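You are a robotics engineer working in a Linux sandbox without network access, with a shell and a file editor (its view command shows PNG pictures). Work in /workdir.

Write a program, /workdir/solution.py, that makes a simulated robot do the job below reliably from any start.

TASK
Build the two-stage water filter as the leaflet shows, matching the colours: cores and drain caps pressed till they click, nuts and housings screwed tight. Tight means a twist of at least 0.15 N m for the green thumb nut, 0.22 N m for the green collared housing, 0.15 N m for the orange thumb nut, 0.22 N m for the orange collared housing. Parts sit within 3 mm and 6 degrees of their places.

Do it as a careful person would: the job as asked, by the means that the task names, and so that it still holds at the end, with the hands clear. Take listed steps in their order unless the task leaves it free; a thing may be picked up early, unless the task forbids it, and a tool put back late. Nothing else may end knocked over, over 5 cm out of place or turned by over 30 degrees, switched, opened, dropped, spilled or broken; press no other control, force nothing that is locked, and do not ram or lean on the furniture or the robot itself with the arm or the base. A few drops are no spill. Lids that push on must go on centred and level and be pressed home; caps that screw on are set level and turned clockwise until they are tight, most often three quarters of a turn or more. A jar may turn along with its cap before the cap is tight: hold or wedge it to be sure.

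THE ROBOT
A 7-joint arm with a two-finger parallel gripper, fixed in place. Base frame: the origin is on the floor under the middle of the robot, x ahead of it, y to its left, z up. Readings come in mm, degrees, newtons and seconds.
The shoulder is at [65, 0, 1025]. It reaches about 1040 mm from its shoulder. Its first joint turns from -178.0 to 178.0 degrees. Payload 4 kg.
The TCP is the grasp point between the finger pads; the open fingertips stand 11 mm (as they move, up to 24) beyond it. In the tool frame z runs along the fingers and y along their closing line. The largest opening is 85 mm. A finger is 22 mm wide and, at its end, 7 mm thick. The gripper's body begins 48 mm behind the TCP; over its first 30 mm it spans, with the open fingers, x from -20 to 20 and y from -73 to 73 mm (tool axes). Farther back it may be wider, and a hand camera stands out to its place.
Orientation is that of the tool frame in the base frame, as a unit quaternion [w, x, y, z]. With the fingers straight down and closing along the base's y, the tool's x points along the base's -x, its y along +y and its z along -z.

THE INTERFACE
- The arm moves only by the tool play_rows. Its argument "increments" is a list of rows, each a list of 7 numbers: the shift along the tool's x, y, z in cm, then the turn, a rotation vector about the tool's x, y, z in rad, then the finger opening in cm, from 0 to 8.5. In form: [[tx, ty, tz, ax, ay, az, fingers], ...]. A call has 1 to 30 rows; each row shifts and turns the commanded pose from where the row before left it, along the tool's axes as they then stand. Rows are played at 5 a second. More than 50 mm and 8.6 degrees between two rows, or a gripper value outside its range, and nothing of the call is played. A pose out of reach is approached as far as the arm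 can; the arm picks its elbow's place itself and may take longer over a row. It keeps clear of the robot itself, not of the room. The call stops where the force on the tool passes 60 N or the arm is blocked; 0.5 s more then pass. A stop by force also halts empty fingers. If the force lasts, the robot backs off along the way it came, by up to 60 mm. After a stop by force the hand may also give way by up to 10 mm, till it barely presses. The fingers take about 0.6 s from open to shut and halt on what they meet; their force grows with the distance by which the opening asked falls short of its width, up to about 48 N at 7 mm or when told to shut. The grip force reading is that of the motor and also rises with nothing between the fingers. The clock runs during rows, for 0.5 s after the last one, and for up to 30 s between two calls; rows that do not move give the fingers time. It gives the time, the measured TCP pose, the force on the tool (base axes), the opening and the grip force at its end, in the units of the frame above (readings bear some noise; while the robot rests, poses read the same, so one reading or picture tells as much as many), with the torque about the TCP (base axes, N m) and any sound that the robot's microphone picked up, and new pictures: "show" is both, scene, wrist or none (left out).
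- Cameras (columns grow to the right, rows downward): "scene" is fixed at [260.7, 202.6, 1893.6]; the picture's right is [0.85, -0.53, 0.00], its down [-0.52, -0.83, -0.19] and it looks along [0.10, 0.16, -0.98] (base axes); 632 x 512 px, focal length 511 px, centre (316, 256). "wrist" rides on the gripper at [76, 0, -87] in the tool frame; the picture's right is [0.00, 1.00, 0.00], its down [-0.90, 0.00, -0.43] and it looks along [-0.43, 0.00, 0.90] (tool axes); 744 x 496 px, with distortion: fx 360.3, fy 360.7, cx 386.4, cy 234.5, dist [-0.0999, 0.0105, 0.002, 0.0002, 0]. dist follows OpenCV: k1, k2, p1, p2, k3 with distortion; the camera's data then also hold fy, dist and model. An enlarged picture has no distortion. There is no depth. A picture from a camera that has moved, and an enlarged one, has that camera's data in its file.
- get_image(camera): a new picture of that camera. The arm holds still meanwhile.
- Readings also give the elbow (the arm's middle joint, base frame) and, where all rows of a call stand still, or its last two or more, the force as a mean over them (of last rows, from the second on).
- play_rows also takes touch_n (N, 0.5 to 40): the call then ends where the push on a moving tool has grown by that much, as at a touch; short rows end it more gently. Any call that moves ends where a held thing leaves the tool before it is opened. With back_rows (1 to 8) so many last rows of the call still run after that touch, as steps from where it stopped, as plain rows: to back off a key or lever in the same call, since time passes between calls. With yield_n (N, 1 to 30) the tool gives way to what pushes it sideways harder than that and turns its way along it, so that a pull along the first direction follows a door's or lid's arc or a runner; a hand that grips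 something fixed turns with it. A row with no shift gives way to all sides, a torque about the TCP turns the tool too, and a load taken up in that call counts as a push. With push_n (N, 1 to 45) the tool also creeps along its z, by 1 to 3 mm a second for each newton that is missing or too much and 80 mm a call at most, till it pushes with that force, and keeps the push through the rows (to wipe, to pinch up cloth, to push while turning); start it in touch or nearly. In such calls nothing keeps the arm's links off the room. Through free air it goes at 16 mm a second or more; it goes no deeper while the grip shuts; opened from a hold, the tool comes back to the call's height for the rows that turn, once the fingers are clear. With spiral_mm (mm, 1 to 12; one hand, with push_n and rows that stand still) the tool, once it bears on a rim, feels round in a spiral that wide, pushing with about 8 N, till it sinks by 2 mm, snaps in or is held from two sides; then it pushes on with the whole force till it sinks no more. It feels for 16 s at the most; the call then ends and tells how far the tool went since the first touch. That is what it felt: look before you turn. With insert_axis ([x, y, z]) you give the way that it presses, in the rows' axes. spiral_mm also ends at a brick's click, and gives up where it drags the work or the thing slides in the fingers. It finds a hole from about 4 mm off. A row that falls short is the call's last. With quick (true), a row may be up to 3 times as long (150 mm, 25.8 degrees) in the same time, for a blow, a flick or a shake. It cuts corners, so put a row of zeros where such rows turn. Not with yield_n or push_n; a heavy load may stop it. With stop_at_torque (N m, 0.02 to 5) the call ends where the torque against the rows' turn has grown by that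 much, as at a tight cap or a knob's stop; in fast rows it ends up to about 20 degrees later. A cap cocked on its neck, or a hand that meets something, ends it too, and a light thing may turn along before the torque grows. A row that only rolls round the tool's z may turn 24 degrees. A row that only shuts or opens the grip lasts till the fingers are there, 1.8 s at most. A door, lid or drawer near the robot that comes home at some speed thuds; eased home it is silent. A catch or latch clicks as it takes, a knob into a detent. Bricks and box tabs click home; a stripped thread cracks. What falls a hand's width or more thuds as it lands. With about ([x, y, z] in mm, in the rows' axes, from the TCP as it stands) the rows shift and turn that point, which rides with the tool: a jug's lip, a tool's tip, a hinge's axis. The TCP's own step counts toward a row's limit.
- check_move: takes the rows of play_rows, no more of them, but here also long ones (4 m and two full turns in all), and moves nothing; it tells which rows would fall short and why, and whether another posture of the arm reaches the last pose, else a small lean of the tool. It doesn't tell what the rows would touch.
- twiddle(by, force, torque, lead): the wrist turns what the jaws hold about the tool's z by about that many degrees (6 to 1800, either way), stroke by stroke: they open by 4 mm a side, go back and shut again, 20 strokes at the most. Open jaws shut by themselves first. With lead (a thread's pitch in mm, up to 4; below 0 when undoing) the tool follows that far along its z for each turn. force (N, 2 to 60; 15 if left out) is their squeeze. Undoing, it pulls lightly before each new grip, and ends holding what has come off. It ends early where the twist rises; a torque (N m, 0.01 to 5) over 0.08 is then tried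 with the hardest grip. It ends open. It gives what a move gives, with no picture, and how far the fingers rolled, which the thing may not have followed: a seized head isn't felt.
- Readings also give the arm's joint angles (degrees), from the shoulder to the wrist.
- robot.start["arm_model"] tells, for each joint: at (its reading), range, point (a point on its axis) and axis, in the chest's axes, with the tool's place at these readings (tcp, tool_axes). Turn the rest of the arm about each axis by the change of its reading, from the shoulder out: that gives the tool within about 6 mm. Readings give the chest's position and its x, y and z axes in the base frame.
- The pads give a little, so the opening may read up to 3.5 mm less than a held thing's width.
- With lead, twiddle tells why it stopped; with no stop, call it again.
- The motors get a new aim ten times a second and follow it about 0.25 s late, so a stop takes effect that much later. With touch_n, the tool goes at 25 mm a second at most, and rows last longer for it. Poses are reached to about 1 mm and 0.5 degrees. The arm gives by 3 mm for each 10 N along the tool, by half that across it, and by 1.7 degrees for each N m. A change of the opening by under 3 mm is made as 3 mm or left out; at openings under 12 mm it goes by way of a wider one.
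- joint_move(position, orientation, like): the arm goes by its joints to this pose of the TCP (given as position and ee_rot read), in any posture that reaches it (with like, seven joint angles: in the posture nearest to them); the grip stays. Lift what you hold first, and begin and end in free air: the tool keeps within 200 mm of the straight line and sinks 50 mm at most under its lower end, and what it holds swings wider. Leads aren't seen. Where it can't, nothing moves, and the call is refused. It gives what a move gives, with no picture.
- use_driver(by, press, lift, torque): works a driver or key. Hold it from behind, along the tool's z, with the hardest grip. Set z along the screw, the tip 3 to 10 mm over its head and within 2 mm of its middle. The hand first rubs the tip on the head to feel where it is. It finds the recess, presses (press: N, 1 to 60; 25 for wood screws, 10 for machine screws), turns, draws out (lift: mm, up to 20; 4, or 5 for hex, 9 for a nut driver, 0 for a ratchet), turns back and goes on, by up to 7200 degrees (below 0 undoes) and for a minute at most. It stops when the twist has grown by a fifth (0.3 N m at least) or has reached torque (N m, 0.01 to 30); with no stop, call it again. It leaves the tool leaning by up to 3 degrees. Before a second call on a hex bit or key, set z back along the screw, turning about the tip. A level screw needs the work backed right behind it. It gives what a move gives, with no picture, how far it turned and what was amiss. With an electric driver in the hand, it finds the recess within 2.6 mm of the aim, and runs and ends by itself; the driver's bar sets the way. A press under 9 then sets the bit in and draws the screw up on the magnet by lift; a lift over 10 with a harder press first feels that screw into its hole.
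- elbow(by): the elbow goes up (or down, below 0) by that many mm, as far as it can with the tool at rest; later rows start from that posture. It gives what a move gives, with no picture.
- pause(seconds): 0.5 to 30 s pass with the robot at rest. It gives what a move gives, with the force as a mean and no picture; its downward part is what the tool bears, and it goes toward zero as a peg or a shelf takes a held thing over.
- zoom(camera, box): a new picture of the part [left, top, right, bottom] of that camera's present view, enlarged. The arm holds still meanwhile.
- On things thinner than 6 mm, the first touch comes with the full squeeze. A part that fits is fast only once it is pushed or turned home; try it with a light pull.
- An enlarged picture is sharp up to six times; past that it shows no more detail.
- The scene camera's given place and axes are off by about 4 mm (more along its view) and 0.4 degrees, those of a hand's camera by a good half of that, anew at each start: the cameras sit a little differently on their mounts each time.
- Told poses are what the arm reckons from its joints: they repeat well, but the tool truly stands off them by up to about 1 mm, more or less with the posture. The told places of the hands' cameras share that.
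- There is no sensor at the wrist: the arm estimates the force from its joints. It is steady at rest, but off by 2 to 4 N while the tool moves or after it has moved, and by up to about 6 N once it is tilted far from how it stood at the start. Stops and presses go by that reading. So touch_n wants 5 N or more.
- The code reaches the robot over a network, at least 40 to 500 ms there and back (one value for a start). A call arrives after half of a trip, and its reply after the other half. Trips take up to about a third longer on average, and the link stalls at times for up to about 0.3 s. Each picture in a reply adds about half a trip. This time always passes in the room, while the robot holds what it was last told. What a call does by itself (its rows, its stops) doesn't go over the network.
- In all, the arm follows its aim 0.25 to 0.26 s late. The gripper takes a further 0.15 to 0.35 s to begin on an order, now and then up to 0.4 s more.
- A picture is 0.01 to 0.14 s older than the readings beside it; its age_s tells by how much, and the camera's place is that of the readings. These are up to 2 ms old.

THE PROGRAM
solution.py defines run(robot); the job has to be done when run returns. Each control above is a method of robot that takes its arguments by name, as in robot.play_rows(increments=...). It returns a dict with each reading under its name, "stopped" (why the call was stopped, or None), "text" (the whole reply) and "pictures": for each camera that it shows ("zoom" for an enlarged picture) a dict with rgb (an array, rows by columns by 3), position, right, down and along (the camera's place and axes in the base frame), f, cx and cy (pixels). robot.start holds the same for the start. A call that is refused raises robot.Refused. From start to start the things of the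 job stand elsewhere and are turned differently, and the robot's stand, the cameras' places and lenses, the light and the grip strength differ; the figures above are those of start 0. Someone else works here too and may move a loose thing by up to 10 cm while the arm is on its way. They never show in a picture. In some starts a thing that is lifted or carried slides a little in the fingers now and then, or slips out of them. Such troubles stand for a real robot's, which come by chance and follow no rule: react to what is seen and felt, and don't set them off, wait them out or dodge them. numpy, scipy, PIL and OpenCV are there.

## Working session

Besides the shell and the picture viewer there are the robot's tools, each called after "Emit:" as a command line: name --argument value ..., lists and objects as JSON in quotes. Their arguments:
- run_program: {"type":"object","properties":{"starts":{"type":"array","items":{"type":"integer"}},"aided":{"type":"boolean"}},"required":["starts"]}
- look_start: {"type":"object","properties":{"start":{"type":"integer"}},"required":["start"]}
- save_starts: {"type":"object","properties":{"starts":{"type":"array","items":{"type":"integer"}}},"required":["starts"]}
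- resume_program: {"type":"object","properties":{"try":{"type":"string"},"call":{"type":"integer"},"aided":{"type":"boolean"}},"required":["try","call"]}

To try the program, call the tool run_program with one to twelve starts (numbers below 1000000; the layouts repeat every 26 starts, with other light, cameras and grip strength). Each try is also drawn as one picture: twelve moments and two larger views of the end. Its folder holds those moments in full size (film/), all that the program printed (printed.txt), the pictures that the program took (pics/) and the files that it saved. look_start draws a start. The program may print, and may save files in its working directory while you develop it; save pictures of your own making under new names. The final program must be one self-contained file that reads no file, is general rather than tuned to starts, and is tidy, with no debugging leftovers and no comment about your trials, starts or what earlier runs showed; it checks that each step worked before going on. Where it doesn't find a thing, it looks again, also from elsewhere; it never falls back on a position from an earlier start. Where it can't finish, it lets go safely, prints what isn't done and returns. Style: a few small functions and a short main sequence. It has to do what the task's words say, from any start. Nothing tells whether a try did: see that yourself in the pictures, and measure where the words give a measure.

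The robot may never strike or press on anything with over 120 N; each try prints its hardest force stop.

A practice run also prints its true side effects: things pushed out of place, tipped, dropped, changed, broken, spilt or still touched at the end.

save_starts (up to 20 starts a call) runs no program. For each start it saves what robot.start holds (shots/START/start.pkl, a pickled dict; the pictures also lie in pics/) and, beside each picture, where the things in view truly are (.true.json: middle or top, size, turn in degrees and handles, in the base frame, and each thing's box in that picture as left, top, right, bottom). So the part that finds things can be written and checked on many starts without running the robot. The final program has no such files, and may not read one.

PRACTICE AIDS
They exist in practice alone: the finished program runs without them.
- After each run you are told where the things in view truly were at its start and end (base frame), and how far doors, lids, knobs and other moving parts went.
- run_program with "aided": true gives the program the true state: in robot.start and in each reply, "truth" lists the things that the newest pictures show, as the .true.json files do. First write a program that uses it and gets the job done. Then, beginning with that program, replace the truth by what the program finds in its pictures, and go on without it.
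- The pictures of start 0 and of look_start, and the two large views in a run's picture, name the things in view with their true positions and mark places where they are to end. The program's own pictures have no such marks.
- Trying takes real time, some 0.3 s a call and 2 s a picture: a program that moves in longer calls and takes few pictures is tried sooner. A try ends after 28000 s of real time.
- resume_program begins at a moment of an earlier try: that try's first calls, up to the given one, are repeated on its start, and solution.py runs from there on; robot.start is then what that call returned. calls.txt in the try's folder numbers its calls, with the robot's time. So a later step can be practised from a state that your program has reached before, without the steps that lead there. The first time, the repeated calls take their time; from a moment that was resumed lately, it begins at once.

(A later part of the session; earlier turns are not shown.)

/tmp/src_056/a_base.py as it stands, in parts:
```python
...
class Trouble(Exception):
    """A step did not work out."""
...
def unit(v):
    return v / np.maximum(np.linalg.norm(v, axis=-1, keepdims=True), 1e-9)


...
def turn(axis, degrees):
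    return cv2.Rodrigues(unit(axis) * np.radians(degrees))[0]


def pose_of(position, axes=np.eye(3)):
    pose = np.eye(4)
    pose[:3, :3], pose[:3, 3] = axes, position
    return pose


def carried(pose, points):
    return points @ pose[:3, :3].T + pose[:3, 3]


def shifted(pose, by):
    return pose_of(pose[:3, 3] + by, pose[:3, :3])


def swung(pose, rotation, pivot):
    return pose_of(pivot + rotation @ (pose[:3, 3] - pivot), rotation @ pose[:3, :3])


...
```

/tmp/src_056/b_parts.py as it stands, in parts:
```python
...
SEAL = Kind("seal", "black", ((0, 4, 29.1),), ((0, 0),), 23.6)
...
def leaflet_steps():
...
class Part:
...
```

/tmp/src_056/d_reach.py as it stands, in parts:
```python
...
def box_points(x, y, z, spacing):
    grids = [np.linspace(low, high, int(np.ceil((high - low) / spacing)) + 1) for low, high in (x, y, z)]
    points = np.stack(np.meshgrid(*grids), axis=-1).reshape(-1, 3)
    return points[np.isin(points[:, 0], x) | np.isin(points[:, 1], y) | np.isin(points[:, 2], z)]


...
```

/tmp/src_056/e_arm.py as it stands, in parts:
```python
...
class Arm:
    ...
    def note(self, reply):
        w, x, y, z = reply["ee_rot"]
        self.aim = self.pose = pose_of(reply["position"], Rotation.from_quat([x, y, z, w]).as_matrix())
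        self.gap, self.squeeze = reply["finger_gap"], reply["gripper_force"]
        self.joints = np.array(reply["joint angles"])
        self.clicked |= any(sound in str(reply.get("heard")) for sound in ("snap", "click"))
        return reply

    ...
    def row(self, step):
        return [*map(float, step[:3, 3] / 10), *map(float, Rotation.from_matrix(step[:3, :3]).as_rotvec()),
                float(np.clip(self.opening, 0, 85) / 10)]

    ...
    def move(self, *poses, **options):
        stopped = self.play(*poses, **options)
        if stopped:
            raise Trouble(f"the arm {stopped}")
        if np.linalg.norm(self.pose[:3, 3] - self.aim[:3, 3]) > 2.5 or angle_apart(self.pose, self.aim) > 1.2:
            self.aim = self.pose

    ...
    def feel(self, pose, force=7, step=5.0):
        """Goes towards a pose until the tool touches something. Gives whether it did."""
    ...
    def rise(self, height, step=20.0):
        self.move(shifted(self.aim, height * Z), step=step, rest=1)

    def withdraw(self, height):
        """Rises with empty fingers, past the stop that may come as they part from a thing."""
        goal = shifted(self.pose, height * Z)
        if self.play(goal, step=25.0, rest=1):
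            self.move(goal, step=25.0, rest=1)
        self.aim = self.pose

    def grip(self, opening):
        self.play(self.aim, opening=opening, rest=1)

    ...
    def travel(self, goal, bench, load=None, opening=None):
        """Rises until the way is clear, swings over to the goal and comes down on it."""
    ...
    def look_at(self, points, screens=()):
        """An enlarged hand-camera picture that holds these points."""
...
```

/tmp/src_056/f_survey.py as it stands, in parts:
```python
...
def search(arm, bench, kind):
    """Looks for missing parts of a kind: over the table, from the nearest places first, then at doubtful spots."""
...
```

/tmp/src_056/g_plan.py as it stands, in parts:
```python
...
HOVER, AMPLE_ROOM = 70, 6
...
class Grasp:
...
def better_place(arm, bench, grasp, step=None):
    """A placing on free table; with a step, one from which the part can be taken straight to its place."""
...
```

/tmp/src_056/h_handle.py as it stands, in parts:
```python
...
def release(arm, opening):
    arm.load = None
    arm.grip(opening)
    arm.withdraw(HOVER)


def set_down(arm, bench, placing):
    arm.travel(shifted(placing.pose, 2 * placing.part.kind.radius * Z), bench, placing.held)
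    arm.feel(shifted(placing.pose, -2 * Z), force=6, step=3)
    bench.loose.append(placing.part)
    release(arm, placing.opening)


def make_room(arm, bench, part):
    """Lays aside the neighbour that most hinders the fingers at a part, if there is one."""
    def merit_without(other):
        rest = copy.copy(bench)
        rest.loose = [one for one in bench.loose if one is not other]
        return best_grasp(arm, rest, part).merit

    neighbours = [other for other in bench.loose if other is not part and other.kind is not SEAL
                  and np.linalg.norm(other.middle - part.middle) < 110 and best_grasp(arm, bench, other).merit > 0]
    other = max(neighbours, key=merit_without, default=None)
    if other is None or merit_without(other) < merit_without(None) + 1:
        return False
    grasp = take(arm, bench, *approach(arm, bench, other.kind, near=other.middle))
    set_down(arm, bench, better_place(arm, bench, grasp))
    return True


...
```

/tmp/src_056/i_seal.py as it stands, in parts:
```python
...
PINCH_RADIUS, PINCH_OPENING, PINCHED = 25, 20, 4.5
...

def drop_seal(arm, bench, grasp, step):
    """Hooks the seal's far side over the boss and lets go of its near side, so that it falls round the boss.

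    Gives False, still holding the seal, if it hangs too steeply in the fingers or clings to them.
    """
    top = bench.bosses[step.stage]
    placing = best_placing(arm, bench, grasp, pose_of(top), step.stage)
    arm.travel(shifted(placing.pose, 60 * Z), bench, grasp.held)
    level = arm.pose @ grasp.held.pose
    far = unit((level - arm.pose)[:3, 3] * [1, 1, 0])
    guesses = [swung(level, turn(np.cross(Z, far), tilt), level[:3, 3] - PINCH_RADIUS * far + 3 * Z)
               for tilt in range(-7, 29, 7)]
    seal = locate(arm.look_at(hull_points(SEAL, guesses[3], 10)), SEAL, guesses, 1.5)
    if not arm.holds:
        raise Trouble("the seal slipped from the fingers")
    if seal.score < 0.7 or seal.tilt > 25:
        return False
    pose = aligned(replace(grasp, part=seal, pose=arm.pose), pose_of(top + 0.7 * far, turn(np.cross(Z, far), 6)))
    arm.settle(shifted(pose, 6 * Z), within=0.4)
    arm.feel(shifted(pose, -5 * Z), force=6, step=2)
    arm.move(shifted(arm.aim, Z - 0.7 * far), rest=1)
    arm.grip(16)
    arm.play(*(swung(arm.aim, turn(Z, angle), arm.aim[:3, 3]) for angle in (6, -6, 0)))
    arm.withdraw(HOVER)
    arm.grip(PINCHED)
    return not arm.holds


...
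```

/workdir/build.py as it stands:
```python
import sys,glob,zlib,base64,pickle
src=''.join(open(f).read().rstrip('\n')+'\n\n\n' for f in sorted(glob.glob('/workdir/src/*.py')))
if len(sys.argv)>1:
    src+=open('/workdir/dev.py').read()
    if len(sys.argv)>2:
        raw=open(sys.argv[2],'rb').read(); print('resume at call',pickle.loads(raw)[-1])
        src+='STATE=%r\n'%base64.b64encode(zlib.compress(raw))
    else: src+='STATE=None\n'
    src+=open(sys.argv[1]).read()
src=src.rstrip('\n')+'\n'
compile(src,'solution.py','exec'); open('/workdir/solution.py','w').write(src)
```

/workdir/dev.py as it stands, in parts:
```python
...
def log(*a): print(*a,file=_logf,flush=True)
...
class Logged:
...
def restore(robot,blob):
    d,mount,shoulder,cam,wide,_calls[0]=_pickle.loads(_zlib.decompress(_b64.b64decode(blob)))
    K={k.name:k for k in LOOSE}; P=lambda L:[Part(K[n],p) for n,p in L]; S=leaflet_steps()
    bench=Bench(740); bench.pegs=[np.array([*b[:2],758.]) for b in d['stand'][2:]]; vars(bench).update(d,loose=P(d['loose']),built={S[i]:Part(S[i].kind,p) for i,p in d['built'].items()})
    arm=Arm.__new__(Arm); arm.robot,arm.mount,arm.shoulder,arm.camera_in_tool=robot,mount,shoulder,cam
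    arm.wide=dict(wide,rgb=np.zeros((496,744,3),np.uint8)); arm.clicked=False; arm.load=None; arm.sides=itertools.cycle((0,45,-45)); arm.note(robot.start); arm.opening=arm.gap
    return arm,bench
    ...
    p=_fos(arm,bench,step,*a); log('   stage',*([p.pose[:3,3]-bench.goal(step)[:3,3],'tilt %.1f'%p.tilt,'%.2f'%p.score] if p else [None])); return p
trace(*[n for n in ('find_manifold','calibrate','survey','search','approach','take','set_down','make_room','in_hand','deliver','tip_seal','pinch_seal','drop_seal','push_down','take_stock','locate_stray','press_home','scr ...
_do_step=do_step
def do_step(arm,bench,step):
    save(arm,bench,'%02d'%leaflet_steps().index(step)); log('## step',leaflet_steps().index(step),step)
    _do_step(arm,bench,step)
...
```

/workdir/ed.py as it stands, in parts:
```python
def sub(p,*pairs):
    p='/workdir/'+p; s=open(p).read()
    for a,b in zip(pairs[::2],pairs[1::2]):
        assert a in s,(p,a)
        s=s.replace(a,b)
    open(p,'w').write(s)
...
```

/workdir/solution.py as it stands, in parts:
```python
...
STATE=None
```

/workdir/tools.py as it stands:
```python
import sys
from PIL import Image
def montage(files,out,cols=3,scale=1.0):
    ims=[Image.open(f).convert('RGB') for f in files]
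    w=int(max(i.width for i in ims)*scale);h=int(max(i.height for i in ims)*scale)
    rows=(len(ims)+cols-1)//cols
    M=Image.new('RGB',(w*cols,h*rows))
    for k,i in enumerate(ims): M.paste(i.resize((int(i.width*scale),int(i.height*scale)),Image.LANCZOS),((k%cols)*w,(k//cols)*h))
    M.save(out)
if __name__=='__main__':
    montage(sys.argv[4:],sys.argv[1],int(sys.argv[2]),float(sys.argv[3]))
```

View /tmp/m.png

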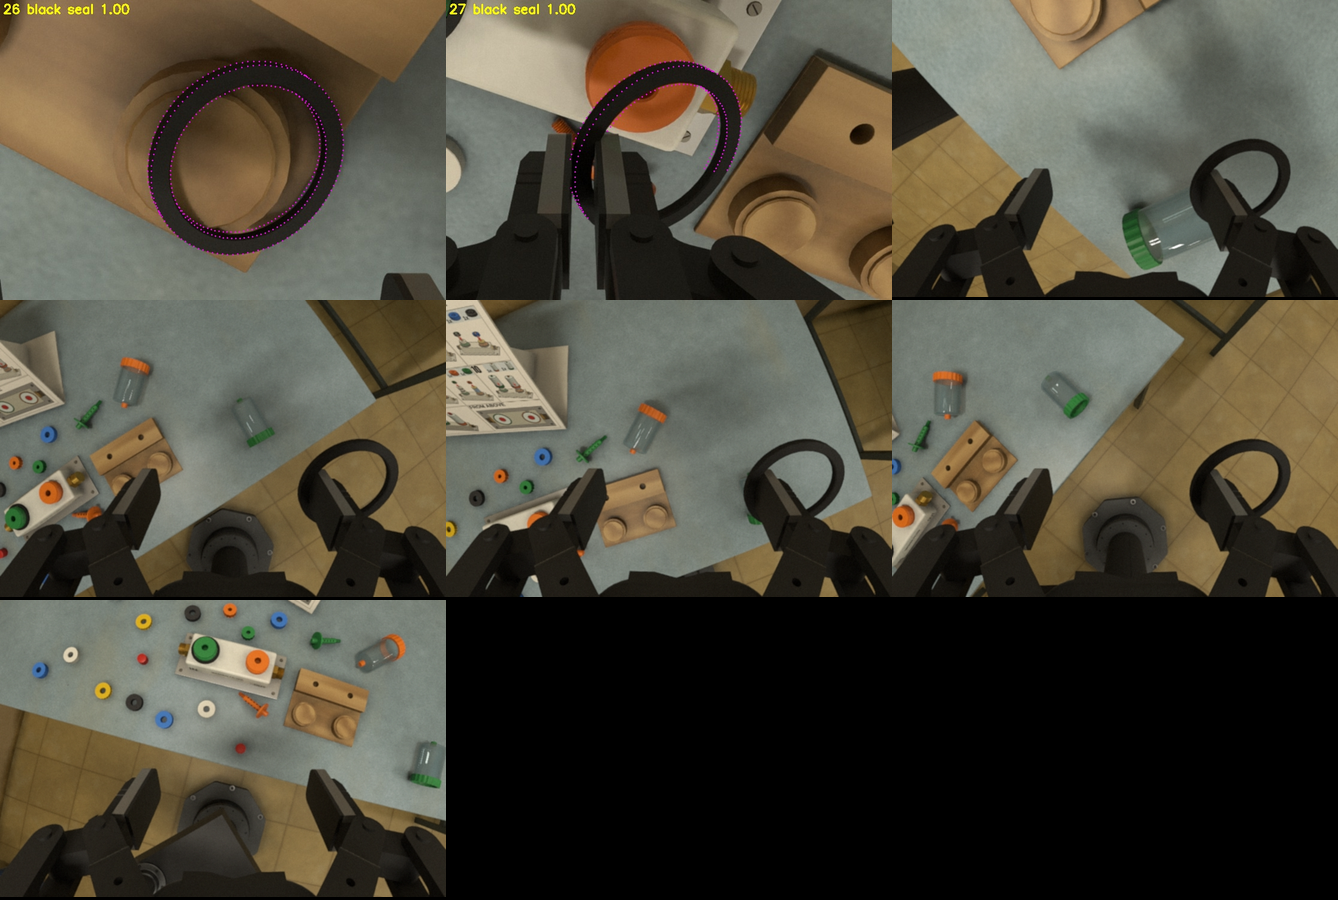

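```bash
cd /workdir && cat > /tmp/cl.py <<'E'
import glob,re
for f in sorted(glob.glob('/workdir/runs/0[3-5]*/log.txt')):
    L=open(f).read().split('\n')
    for i,l in enumerate(L):
        if l.startswith(' > drop_seal'):
            j=i+1
            while j<len(L) and not re.match(r' [>!]|##|==',L[j]) and 'stage' not in L[j]: j+=1
            seg=L[i:j]
            loc=[s for s in seg if ' loc ' in s]
            pre=[s for s in L[max(0,i-14):i] if ' loc ' in s or ' fit ' in s]
            gaps=[re.search(r'gap (\S+) (\S+)',s).groups() for s in seg if ' gap ' in s]
            if not loc: continue
            t=float(re.search(r'tilt (\S+)',loc[0]).group(1)); t0=float(re.search(r'tilt (\S+)',pre[-1]).group(1)) if pre else -1
            nxt=L[j] if j<len(L) else ''
            print(f.split('/')[3],'before %.0f'%t0,'held %.0f'%t,'grip',gaps[0],'last',gaps[-1],len(gaps),'SETDOWN' if 'set_down' in nxt else '')
E
python3 /tmp/cl.py > /tmp/cl.txt; wc -l /tmp/cl.txt; grep SETDOWN /tmp/cl.txt; awk '{print $5}' /tmp/cl.txt | sort -n | uniq -c | tr '\n' ';'
```

```text
170 /tmp/cl.txt
046_start59 before 25 held 26 grip ('8.4', '46.9') last ('8.4', '46.9') 1 SETDOWN
050_start60 before 27 held 27 grip ('7.9', '35.4') last ('7.9', '35.4') 1 SETDOWN
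051_start105 before 26 held 26 grip ('8.4', '41.5') last ('8.4', '41.5') 1 SETDOWN
051_start53 before 26 held 28 grip ('8.4', '16.7') last ('8.4', '16.7') 1 SETDOWN
051_start89 before 28 held 25 grip ('8.0', '13.3') last ('8.0', '13.3') 1 SETDOWN
052_start111 before 26 held 26 grip ('8.4', '33.0') last ('8.4', '33.0') 1 SETDOWN
052_start114 before 26 held 27 grip ('8.4', '34.5') last ('8.4', '34.5') 1 SETDOWN
052_start116 before 26 held 26 grip ('8.0', '39.5') last ('8.0', '39.5') 1 SETDOWN
054_start110 before 17 held 14 grip ('4.8', '48.6') last ('4.8', '48.6') 1 SETDOWN
055_start110 before 21 held 24 grip ('4.8', '8.8') last ('4.8', '8.8') 1 SETDOWN
057_start141 before 24 held 24 grip ('8.0', '33.5') last ('7.6', '34.2') 11 SETDOWN
      3 0;     12 1;     19 2;     10 3;     30 4;     11 5;      7 6;      2 7;      4 8;      3 9;      4 10;      4 11;      4 12;      1 13;      4 14;      1 15;      3 16;      2 17;      2 18;      4 19;      3 20;      5 21;     10 22;      4 23;      6 24;      3 25;      5 26;      3 27;      1 28;
```

```bash
cd /workdir && cat > exp.py <<'E'
def run(robot):
    robot=Logged(robot); arm,bench=restore(robot,STATE)
    def pic(n):
        cv2.imwrite(f'x_{n}.jpg',arm.look_at(carried(arm.pose,box_points((-35,35),(-30,70),(0,40),20))).rgb[:,:,::-1])
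    pic(0)
    base=arm.aim; far=base[:3,1]; side=base[:3,0]
    arm.rise(15); pic(1); up=arm.aim
    for n,d in enumerate((12*far,12*side,10*Z)):
        rows=[arm.row(pose_of(s*up[:3,:3].T@d)) for s in (1,-1,1,-1,1,-1)]
        arm.note(robot.play_rows(increments=rows,quick=True,show='none')); pic(2+n)
    arm.move(base,step=5.)
    tip=carried(base,np.array([0,10,24.]))
    for n,a in enumerate((15,30)):
        p=shifted(swung(base,turn(np.cross(Z,far),a),tip),3*Z)
        arm.feel(p); pic(5+2*n); arm.move(shifted(base,15*Z),rest=1); pic(6+2*n); arm.move(base,step=5.)
E
python3 build.py exp.py runs/057_start141/state_01.pkl
```

```text
resume at call 71
```

Emit:
resume_program --try "057_start141" --call 103

```text
start 141: the program ran to its end; ended at 222 s after 20 calls; force stops 0; side effects: none; picture: runs/058_start141/film.png
truly, at the start (base frame, mm): housing seal middle [420.0, 311.0, 760.0], turned -47.0 degrees; white felt pad middle [248.0, 425.0, 745.0], turned 97.0 degrees; black carbon disc middle [330.0, 635.0, 745.0], turned -63.0 degrees; white felt pad middle [202.0, 787.0, 745.0], turned 89.0 degrees; black carbon disc middle [119.0, 520.0, 745.0], turned -23.0 degrees; white felt pad middle [39.0, 701.0, 745.0], turned -105.0 degrees; housing seal middle [483.0, 243.0, 760.0], turned -47.0 degrees; yellow strainer disc middle [224.0, 677.0, 744.0], turned -141.0 degrees; blue softener ring middle [158.0, 452.0, 746.0], turned -57.0 degrees; blue softener ring middle [-47.0, 715.0, 746.0], turned 54.0 degrees; blue softener ring middle [490.0, 522.0, 746.0], turned -15.0 degrees; yellow strainer disc middle [70.0, 581.0, 744.0], turned 64.0 degrees; green core tube middle [555.0, 427.0, 752.0], turned -87.0 degrees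; green thumb nut middle [413.0, 529.0, 745.0], turned -143.0 degrees; green collared housing middle [611.0, 77.0, 768.0], turned 41.0 degrees; red drain cap middle [181.0, 596.0, 747.0], turned 152.0 degrees
truly, at the end (base frame, mm): housing seal middle [306.0, 523.0, 786.0], turned -49.0 degrees; white felt pad middle [248.0, 425.0, 745.0], turned 97.0 degrees; black carbon disc middle [330.0, 635.0, 745.0], turned -63.0 degrees; white felt pad middle [202.0, 787.0, 745.0], turned 89.0 degrees; black carbon disc middle [119.0, 520.0, 745.0], turned -23.0 degrees; white felt pad middle [39.0, 701.0, 745.0], turned -105.0 degrees; housing seal middle [549.0, 156.0, 742.0], turned -6.0 degrees; yellow strainer disc middle [224.0, 677.0, 744.0], turned -141.0 degrees; blue softener ring middle [158.0, 452.0, 746.0], turned -57.0 degrees; blue softener ring middle [-47.0, 715.0, 746.0], turned 54.0 degrees; blue softener ring middle [490.0, 522.0, 746.0], turned -15.0 degrees; yellow strainer disc middle [70.0, 581.0, 744.0], turned 64.0 degrees; green core tube middle [555.0, 427.0, 752.0], turned -87.0 degrees; green thumb nut middle [413.0, 529.0, 745.0], turned -143.0 degrees; green collared housing middle [611.0, 77.0, 768.0], turned 41.0 degrees; red drain cap middle [181.0, 596.0, 747.0], turned 152.0 degrees
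```

```bash
cd /workdir && python3 tools.py /tmp/m.png 3 0.55 runs/058_start141/x_*.jpg; cut -c1-150 runs/058_start141/log.txt
```

```text
    73 play 2  t 203.1 [519.9, 147.5, 779.5] F [0.3, 0.9, -1.3] gap 20.0 0.1 q [  8  44 -15  98  16  40  77]  
    75 play 6 {'quick': True} t 205.3 [520.2, 147.7, 779.8] F [1.6, -0.9, -2.1] gap 20.0 0.1 q [  8  44 -15  98  16  40  76]  
    77 play 6 {'quick': True} t 207.6 [520.4, 148.3, 779.4] F [1.4, 0.0, -1.5] gap 20.0 0.1 q [  8  44 -15  98  16  40  76]  
    79 play 6 {'quick': True} t 209.8 [520.3, 147.7, 778.8] F [0.4, -1.0, 0.3] gap 20.0 0.0 q [  8  44 -15  98  17  40  76]  
    81 play 3  t 211.4 [520.4, 147.1, 764.6] F [0.5, -0.7, 0.4] gap 20.0 0.1 q [  8  46 -15  98  17  38  76]  
    82 play 2 {'touch_n': 7} t 212.6 [526.8, 149.3, 769.5] F [0.3, -0.4, -0.9] gap 20.0 0.0 q [13 53 -9 79  8 63 85]  
    84 play 3  t 214.2 [520.0, 147.3, 779.6] F [0.7, -0.8, -1.3] gap 20.0 0.1 q [  8  44 -15  98  16  40  76]  
    86 play 4  t 216.1 [520.0, 147.5, 764.7] F [1.7, 0.0, -1.1] gap 20.0 0.1 q [  9  46 -14  99  17  38  76]  
    87 play 4 {'touch_n': 7} t 217.7 [533.6, 151.7, 770.6] F [0.1, 0.9, -1.0] gap 20.0 0.0 q [14 65 -8 56  6 89 86]  
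    89 play 5  t 219.7 [520.3, 147.6, 780.4] F [2.4, -0.2, -0.6] gap 20.0 0.1 q [  4  45 -22  98  25  41  69]  
    91 play 4  t 221.7 [520.2, 147.8, 764.5] F [2.2, -0.1, 2.0] gap 20.0 0.0 q [  4  47 -22  98  25  39  68]  
```

View /tmp/m.png

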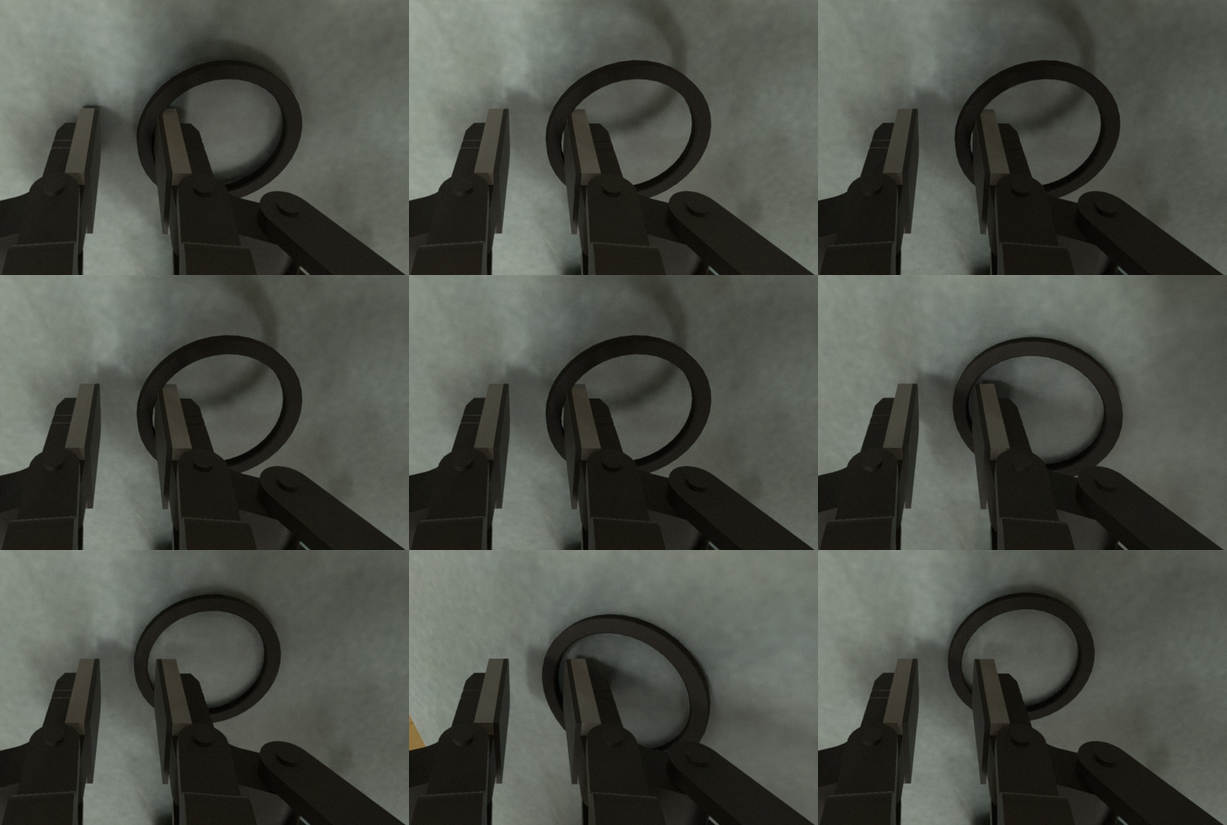

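```bash
cd /workdir && python3 - <<'E'
from ed import *
sub('src/i_seal.py','''def drop_seal(arm, bench, grasp, step):
''','''def comes_away_empty(arm):
    arm.withdraw(HOVER)
    arm.grip(PINCHED)
    return not arm.holds


def lay_seal_aside(arm, bench, grasp):
    """Lays a seal on free table. It may cling to the inner finger, so the opened hand rocks to lever it off."""
    placing = better_place(arm, bench, grasp)
    far = unit((placing.part.middle - placing.pose[:3, 3]) * [1, 1, 0])
    for angle in (18, 24, 30):
        lower_onto_table(arm, bench, placing)
        arm.grip(PINCH_OPENING)
        level = shifted(arm.aim, 3 * Z)
        arm.feel(swung(level, turn(np.cross(Z, far), angle), placing.part.pose[:3, 3] - 15 * far))
        arm.move(level)
        if comes_away_empty(arm):
            arm.load = None
            bench.loose.append(placing.part)
            return
    raise Trouble("the seal clings to the fingers")


def drop_seal(arm, bench, grasp, step):
''','''    arm.withdraw(HOVER)
    arm.grip(PINCHED)
    return not arm.holds


def place_seal''','''    return comes_away_empty(arm)


def place_seal''','''        set_down(arm, bench, better_place(arm, bench, grasp))
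        near =''','''        lay_seal_aside(arm, bench, grasp)
        near =''')
sub('src/h_handle.py','''def set_down(arm, bench, placing):
    arm.travel(shifted(placing.pose, 2 * placing.part.kind.radius * Z), bench, placing.held)
    arm.feel(shifted(placing.pose, -2 * Z), force=6, step=3)
''','''def lower_onto_table(arm, bench, placing):
    arm.travel(shifted(placing.pose, 2 * placing.part.kind.radius * Z), bench, placing.held)
    arm.feel(shifted(placing.pose, -2 * Z), force=6, step=3)


def set_down(arm, bench, placing):
    lower_onto_table(arm, bench, placing)
''')
sub('dev.py',"'tip_seal',","'tip_seal','lay_seal_aside',")
E
cat > exp.py <<'E'
def run(robot):
    robot=Logged(robot); arm,bench=restore(robot,STATE)
    bench.loose=[p for p in bench.loose if p.kind is not SEAL]
    arm.opening=PINCHED
    grasp=Grasp(Part(SEAL,pose_of(carried(arm.pose,np.array([0.1,24.7,20.7])))),arm.pose,7.6,PINCH_OPENING)
    arm.load=grasp
    lay_seal_aside(arm,bench,grasp)
    do_step(arm,bench,leaflet_steps()[1])
E
python3 build.py exp.py runs/057_start141/state_01.pkl
```

```text
resume at call 71
```

Emit:
resume_program --try "057_start141" --call 100

```text
start 141: the program ran to its end; ended at 280 s after 50 calls; force stops 0; side effects: none; picture: runs/059_start141/film.png
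truly, at the start (base frame, mm): housing seal middle [420.0, 311.0, 760.0], turned -47.0 degrees; white felt pad middle [248.0, 425.0, 745.0], turned 97.0 degrees; black carbon disc middle [330.0, 635.0, 745.0], turned -63.0 degrees; white felt pad middle [202.0, 787.0, 745.0], turned 89.0 degrees; black carbon disc middle [119.0, 520.0, 745.0], turned -23.0 degrees; white felt pad middle [39.0, 701.0, 745.0], turned -105.0 degrees; housing seal middle [483.0, 243.0, 760.0], turned -47.0 degrees; yellow strainer disc middle [224.0, 677.0, 744.0], turned -141.0 degrees; blue softener ring middle [158.0, 452.0, 746.0], turned -57.0 degrees; blue softener ring middle [-47.0, 715.0, 746.0], turned 54.0 degrees; blue softener ring middle [490.0, 522.0, 746.0], turned -15.0 degrees; yellow strainer disc middle [70.0, 581.0, 744.0], turned 64.0 degrees; green core tube middle [555.0, 427.0, 752.0], turned -87.0 degrees; green thumb nut middle [413.0, 529.0, 745.0], turned -143.0 degrees; green collared housing middle [611.0, 77.0, 768.0], turned 41.0 degrees; red drain cap middle [181.0, 596.0, 747.0], turned 152.0 degrees
truly, at the end (base frame, mm): housing seal middle [306.0, 523.0, 786.0], turned -49.0 degrees; white felt pad middle [248.0, 425.0, 745.0], turned 97.0 degrees; black carbon disc middle [330.0, 635.0, 745.0], turned -63.0 degrees; white felt pad middle [202.0, 787.0, 745.0], turned 89.0 degrees; black carbon disc middle [119.0, 520.0, 745.0], turned -23.0 degrees; white felt pad middle [39.0, 701.0, 745.0], turned -105.0 degrees; housing seal middle [380.0, 447.0, 786.0], turned 171.0 degrees; yellow strainer disc middle [224.0, 677.0, 744.0], turned -141.0 degrees; blue softener ring middle [158.0, 452.0, 746.0], turned -57.0 degrees; blue softener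 ring middle [-47.0, 715.0, 746.0], turned 54.0 degrees; blue softener ring middle [490.0, 522.0, 746.0], turned -15.0 degrees; yellow strainer disc middle [70.0, 581.0, 744.0], turned 64.0 degrees; green core tube middle [555.0, 427.0, 752.0], turned -87.0 degrees; green thumb nut middle [413.0, 529.0, 745.0], turned -143.0 degrees; green collared housing middle [611.0, 77.0, 768.0], turned 41.0 degrees; red drain cap middle [181.0, 596.0, 747.0], turned 152.0 degrees
```

```bash
cd /workdir && W=150 ./L 059 "lay_seal" | head -30; awk 'length>120{print FILENAME": "FNR}' src/*.py; python3 build.py && python3 -m pyflakes solution.py 2>&1 | head; wc -l solution.py; grep -n "#" solution.py | grep -v "# -----" ; grep -n "print(\|open(" solution.py
```

```text
 > lay_seal_aside
 72 p24 t 195.3 [570.9, 164.1, 810.7] gap 7.6 34.5 
 73 p21 {'touch_n': 6} t 199.8 [572.1, 164.6, 765.8] gap 7.6 34.5 row 19: TOUCH 
 74 p2 t 201.1 [572.1, 164.6, 766.6] gap 20.4 0.1 
 75 p3 {'touch_n': 7} t 202.4 [562.3, 162.1, 771.9] gap 20.4 0.1 
 76 p3 t 203.8 [571.8, 164.9, 768.4] gap 20.4 0.0 
 77 p4 t 205.3 [571.1, 164.7, 838.1] gap 20.4 0.0 
 78 p2 t 206.8 [571.1, 164.7, 838.0] gap 4.8 0.1 
== saved 01 call 78 t 206.8
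## step 1 the black seal of the orange stage
 > approach black seal
 79 p11 t 210.6 [541.8, 154.3, 833.4] gap 85.2 0.0 
 fit 1 black seal [535.9 153.8 739.9] tilt 0.0 moved [-0.3 0.4 -0. ] 0.0deg share 1.00
 < approach merit 5.6 ylr [-50. 0. -0.] held [ 0. 0. 20.9] cpu 1.5
 > pinch_seal
 82 p7 t 215.5 [517.1, 137.9, 793.5] gap 19.6 0.0 
 83 p2 t 216.7 [516.3, 138.1, 775.9] gap 19.6 0.1 
 84 p2 t 217.8 [517.6, 137.3, 776.2] gap 19.6 0.1 
 85 p2 t 218.8 [516.4, 138.1, 776.1] gap 19.6 0.1 
 86 p2 t 220.0 [517.5, 137.4, 776.2] gap 19.6 0.1 
 87 p8 {'touch_n': 6} t 222.5 [516.5, 138.4, 764.3] gap 19.6 0.0 row 8: TOUCH 
 88 p2 t 224.2 [516.5, 138.4, 764.4] gap 7.6 33.7 
 89 p6 {'touch_n': 20} t 226.1 [516.5, 138.4, 789.1] gap 7.6 34.0 
 < pinch_seal merit 4.2 ylr [-50.1 -0.1 -0.2] held [ 0.7 -24.8 24.4] cpu 0.1
 > drop_seal
 90 p17 t 230.2 [361.4, 430.5, 884.7] gap 7.6 33.7 
 loc 2 black seal [381.1 447.9 861.1] tilt 2.6 of 6 share 1.00
 92 p4 t 232.4 [364.8, 431.6, 833.3] gap 7.6 33.6 
 93 p2 t 233.5 [364.4, 432.9, 833.5] gap 7.6 34.2 
 94 p2 t 234.6 [365.2, 433.0, 832.3] gap 7.6 34.1 
python3.13: No module named pyflakes
1794 solution.py
1110:# Where the fingers may take a part, best first: a height on its axis, and how far the fingertips go past that.
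1605:# For pressing: the opening of the fingers, the height on the part at which their tips bear, and the forces in N.
1609:# For screwing: the width that the fingers take, the height of their tips, the thread's pitch and the twist in N m.
1774:            print(f"Trouble with {step}: {trouble}.")
1790:        print("The filter is built.")
1792:        print(f"Stopped: {trouble}. Not done:", *steps, sep="\n  ")
```

```bash
cd /workdir && rm -rf /tmp/src_059 && cp -r src /tmp/src_059 && md5sum solution.py && grep -c "development hooks\|STATE\|pickle\|truth" solution.py
```

```text
2d2973ed0d2a4e6f30e53adda396718b  solution.py
0
```

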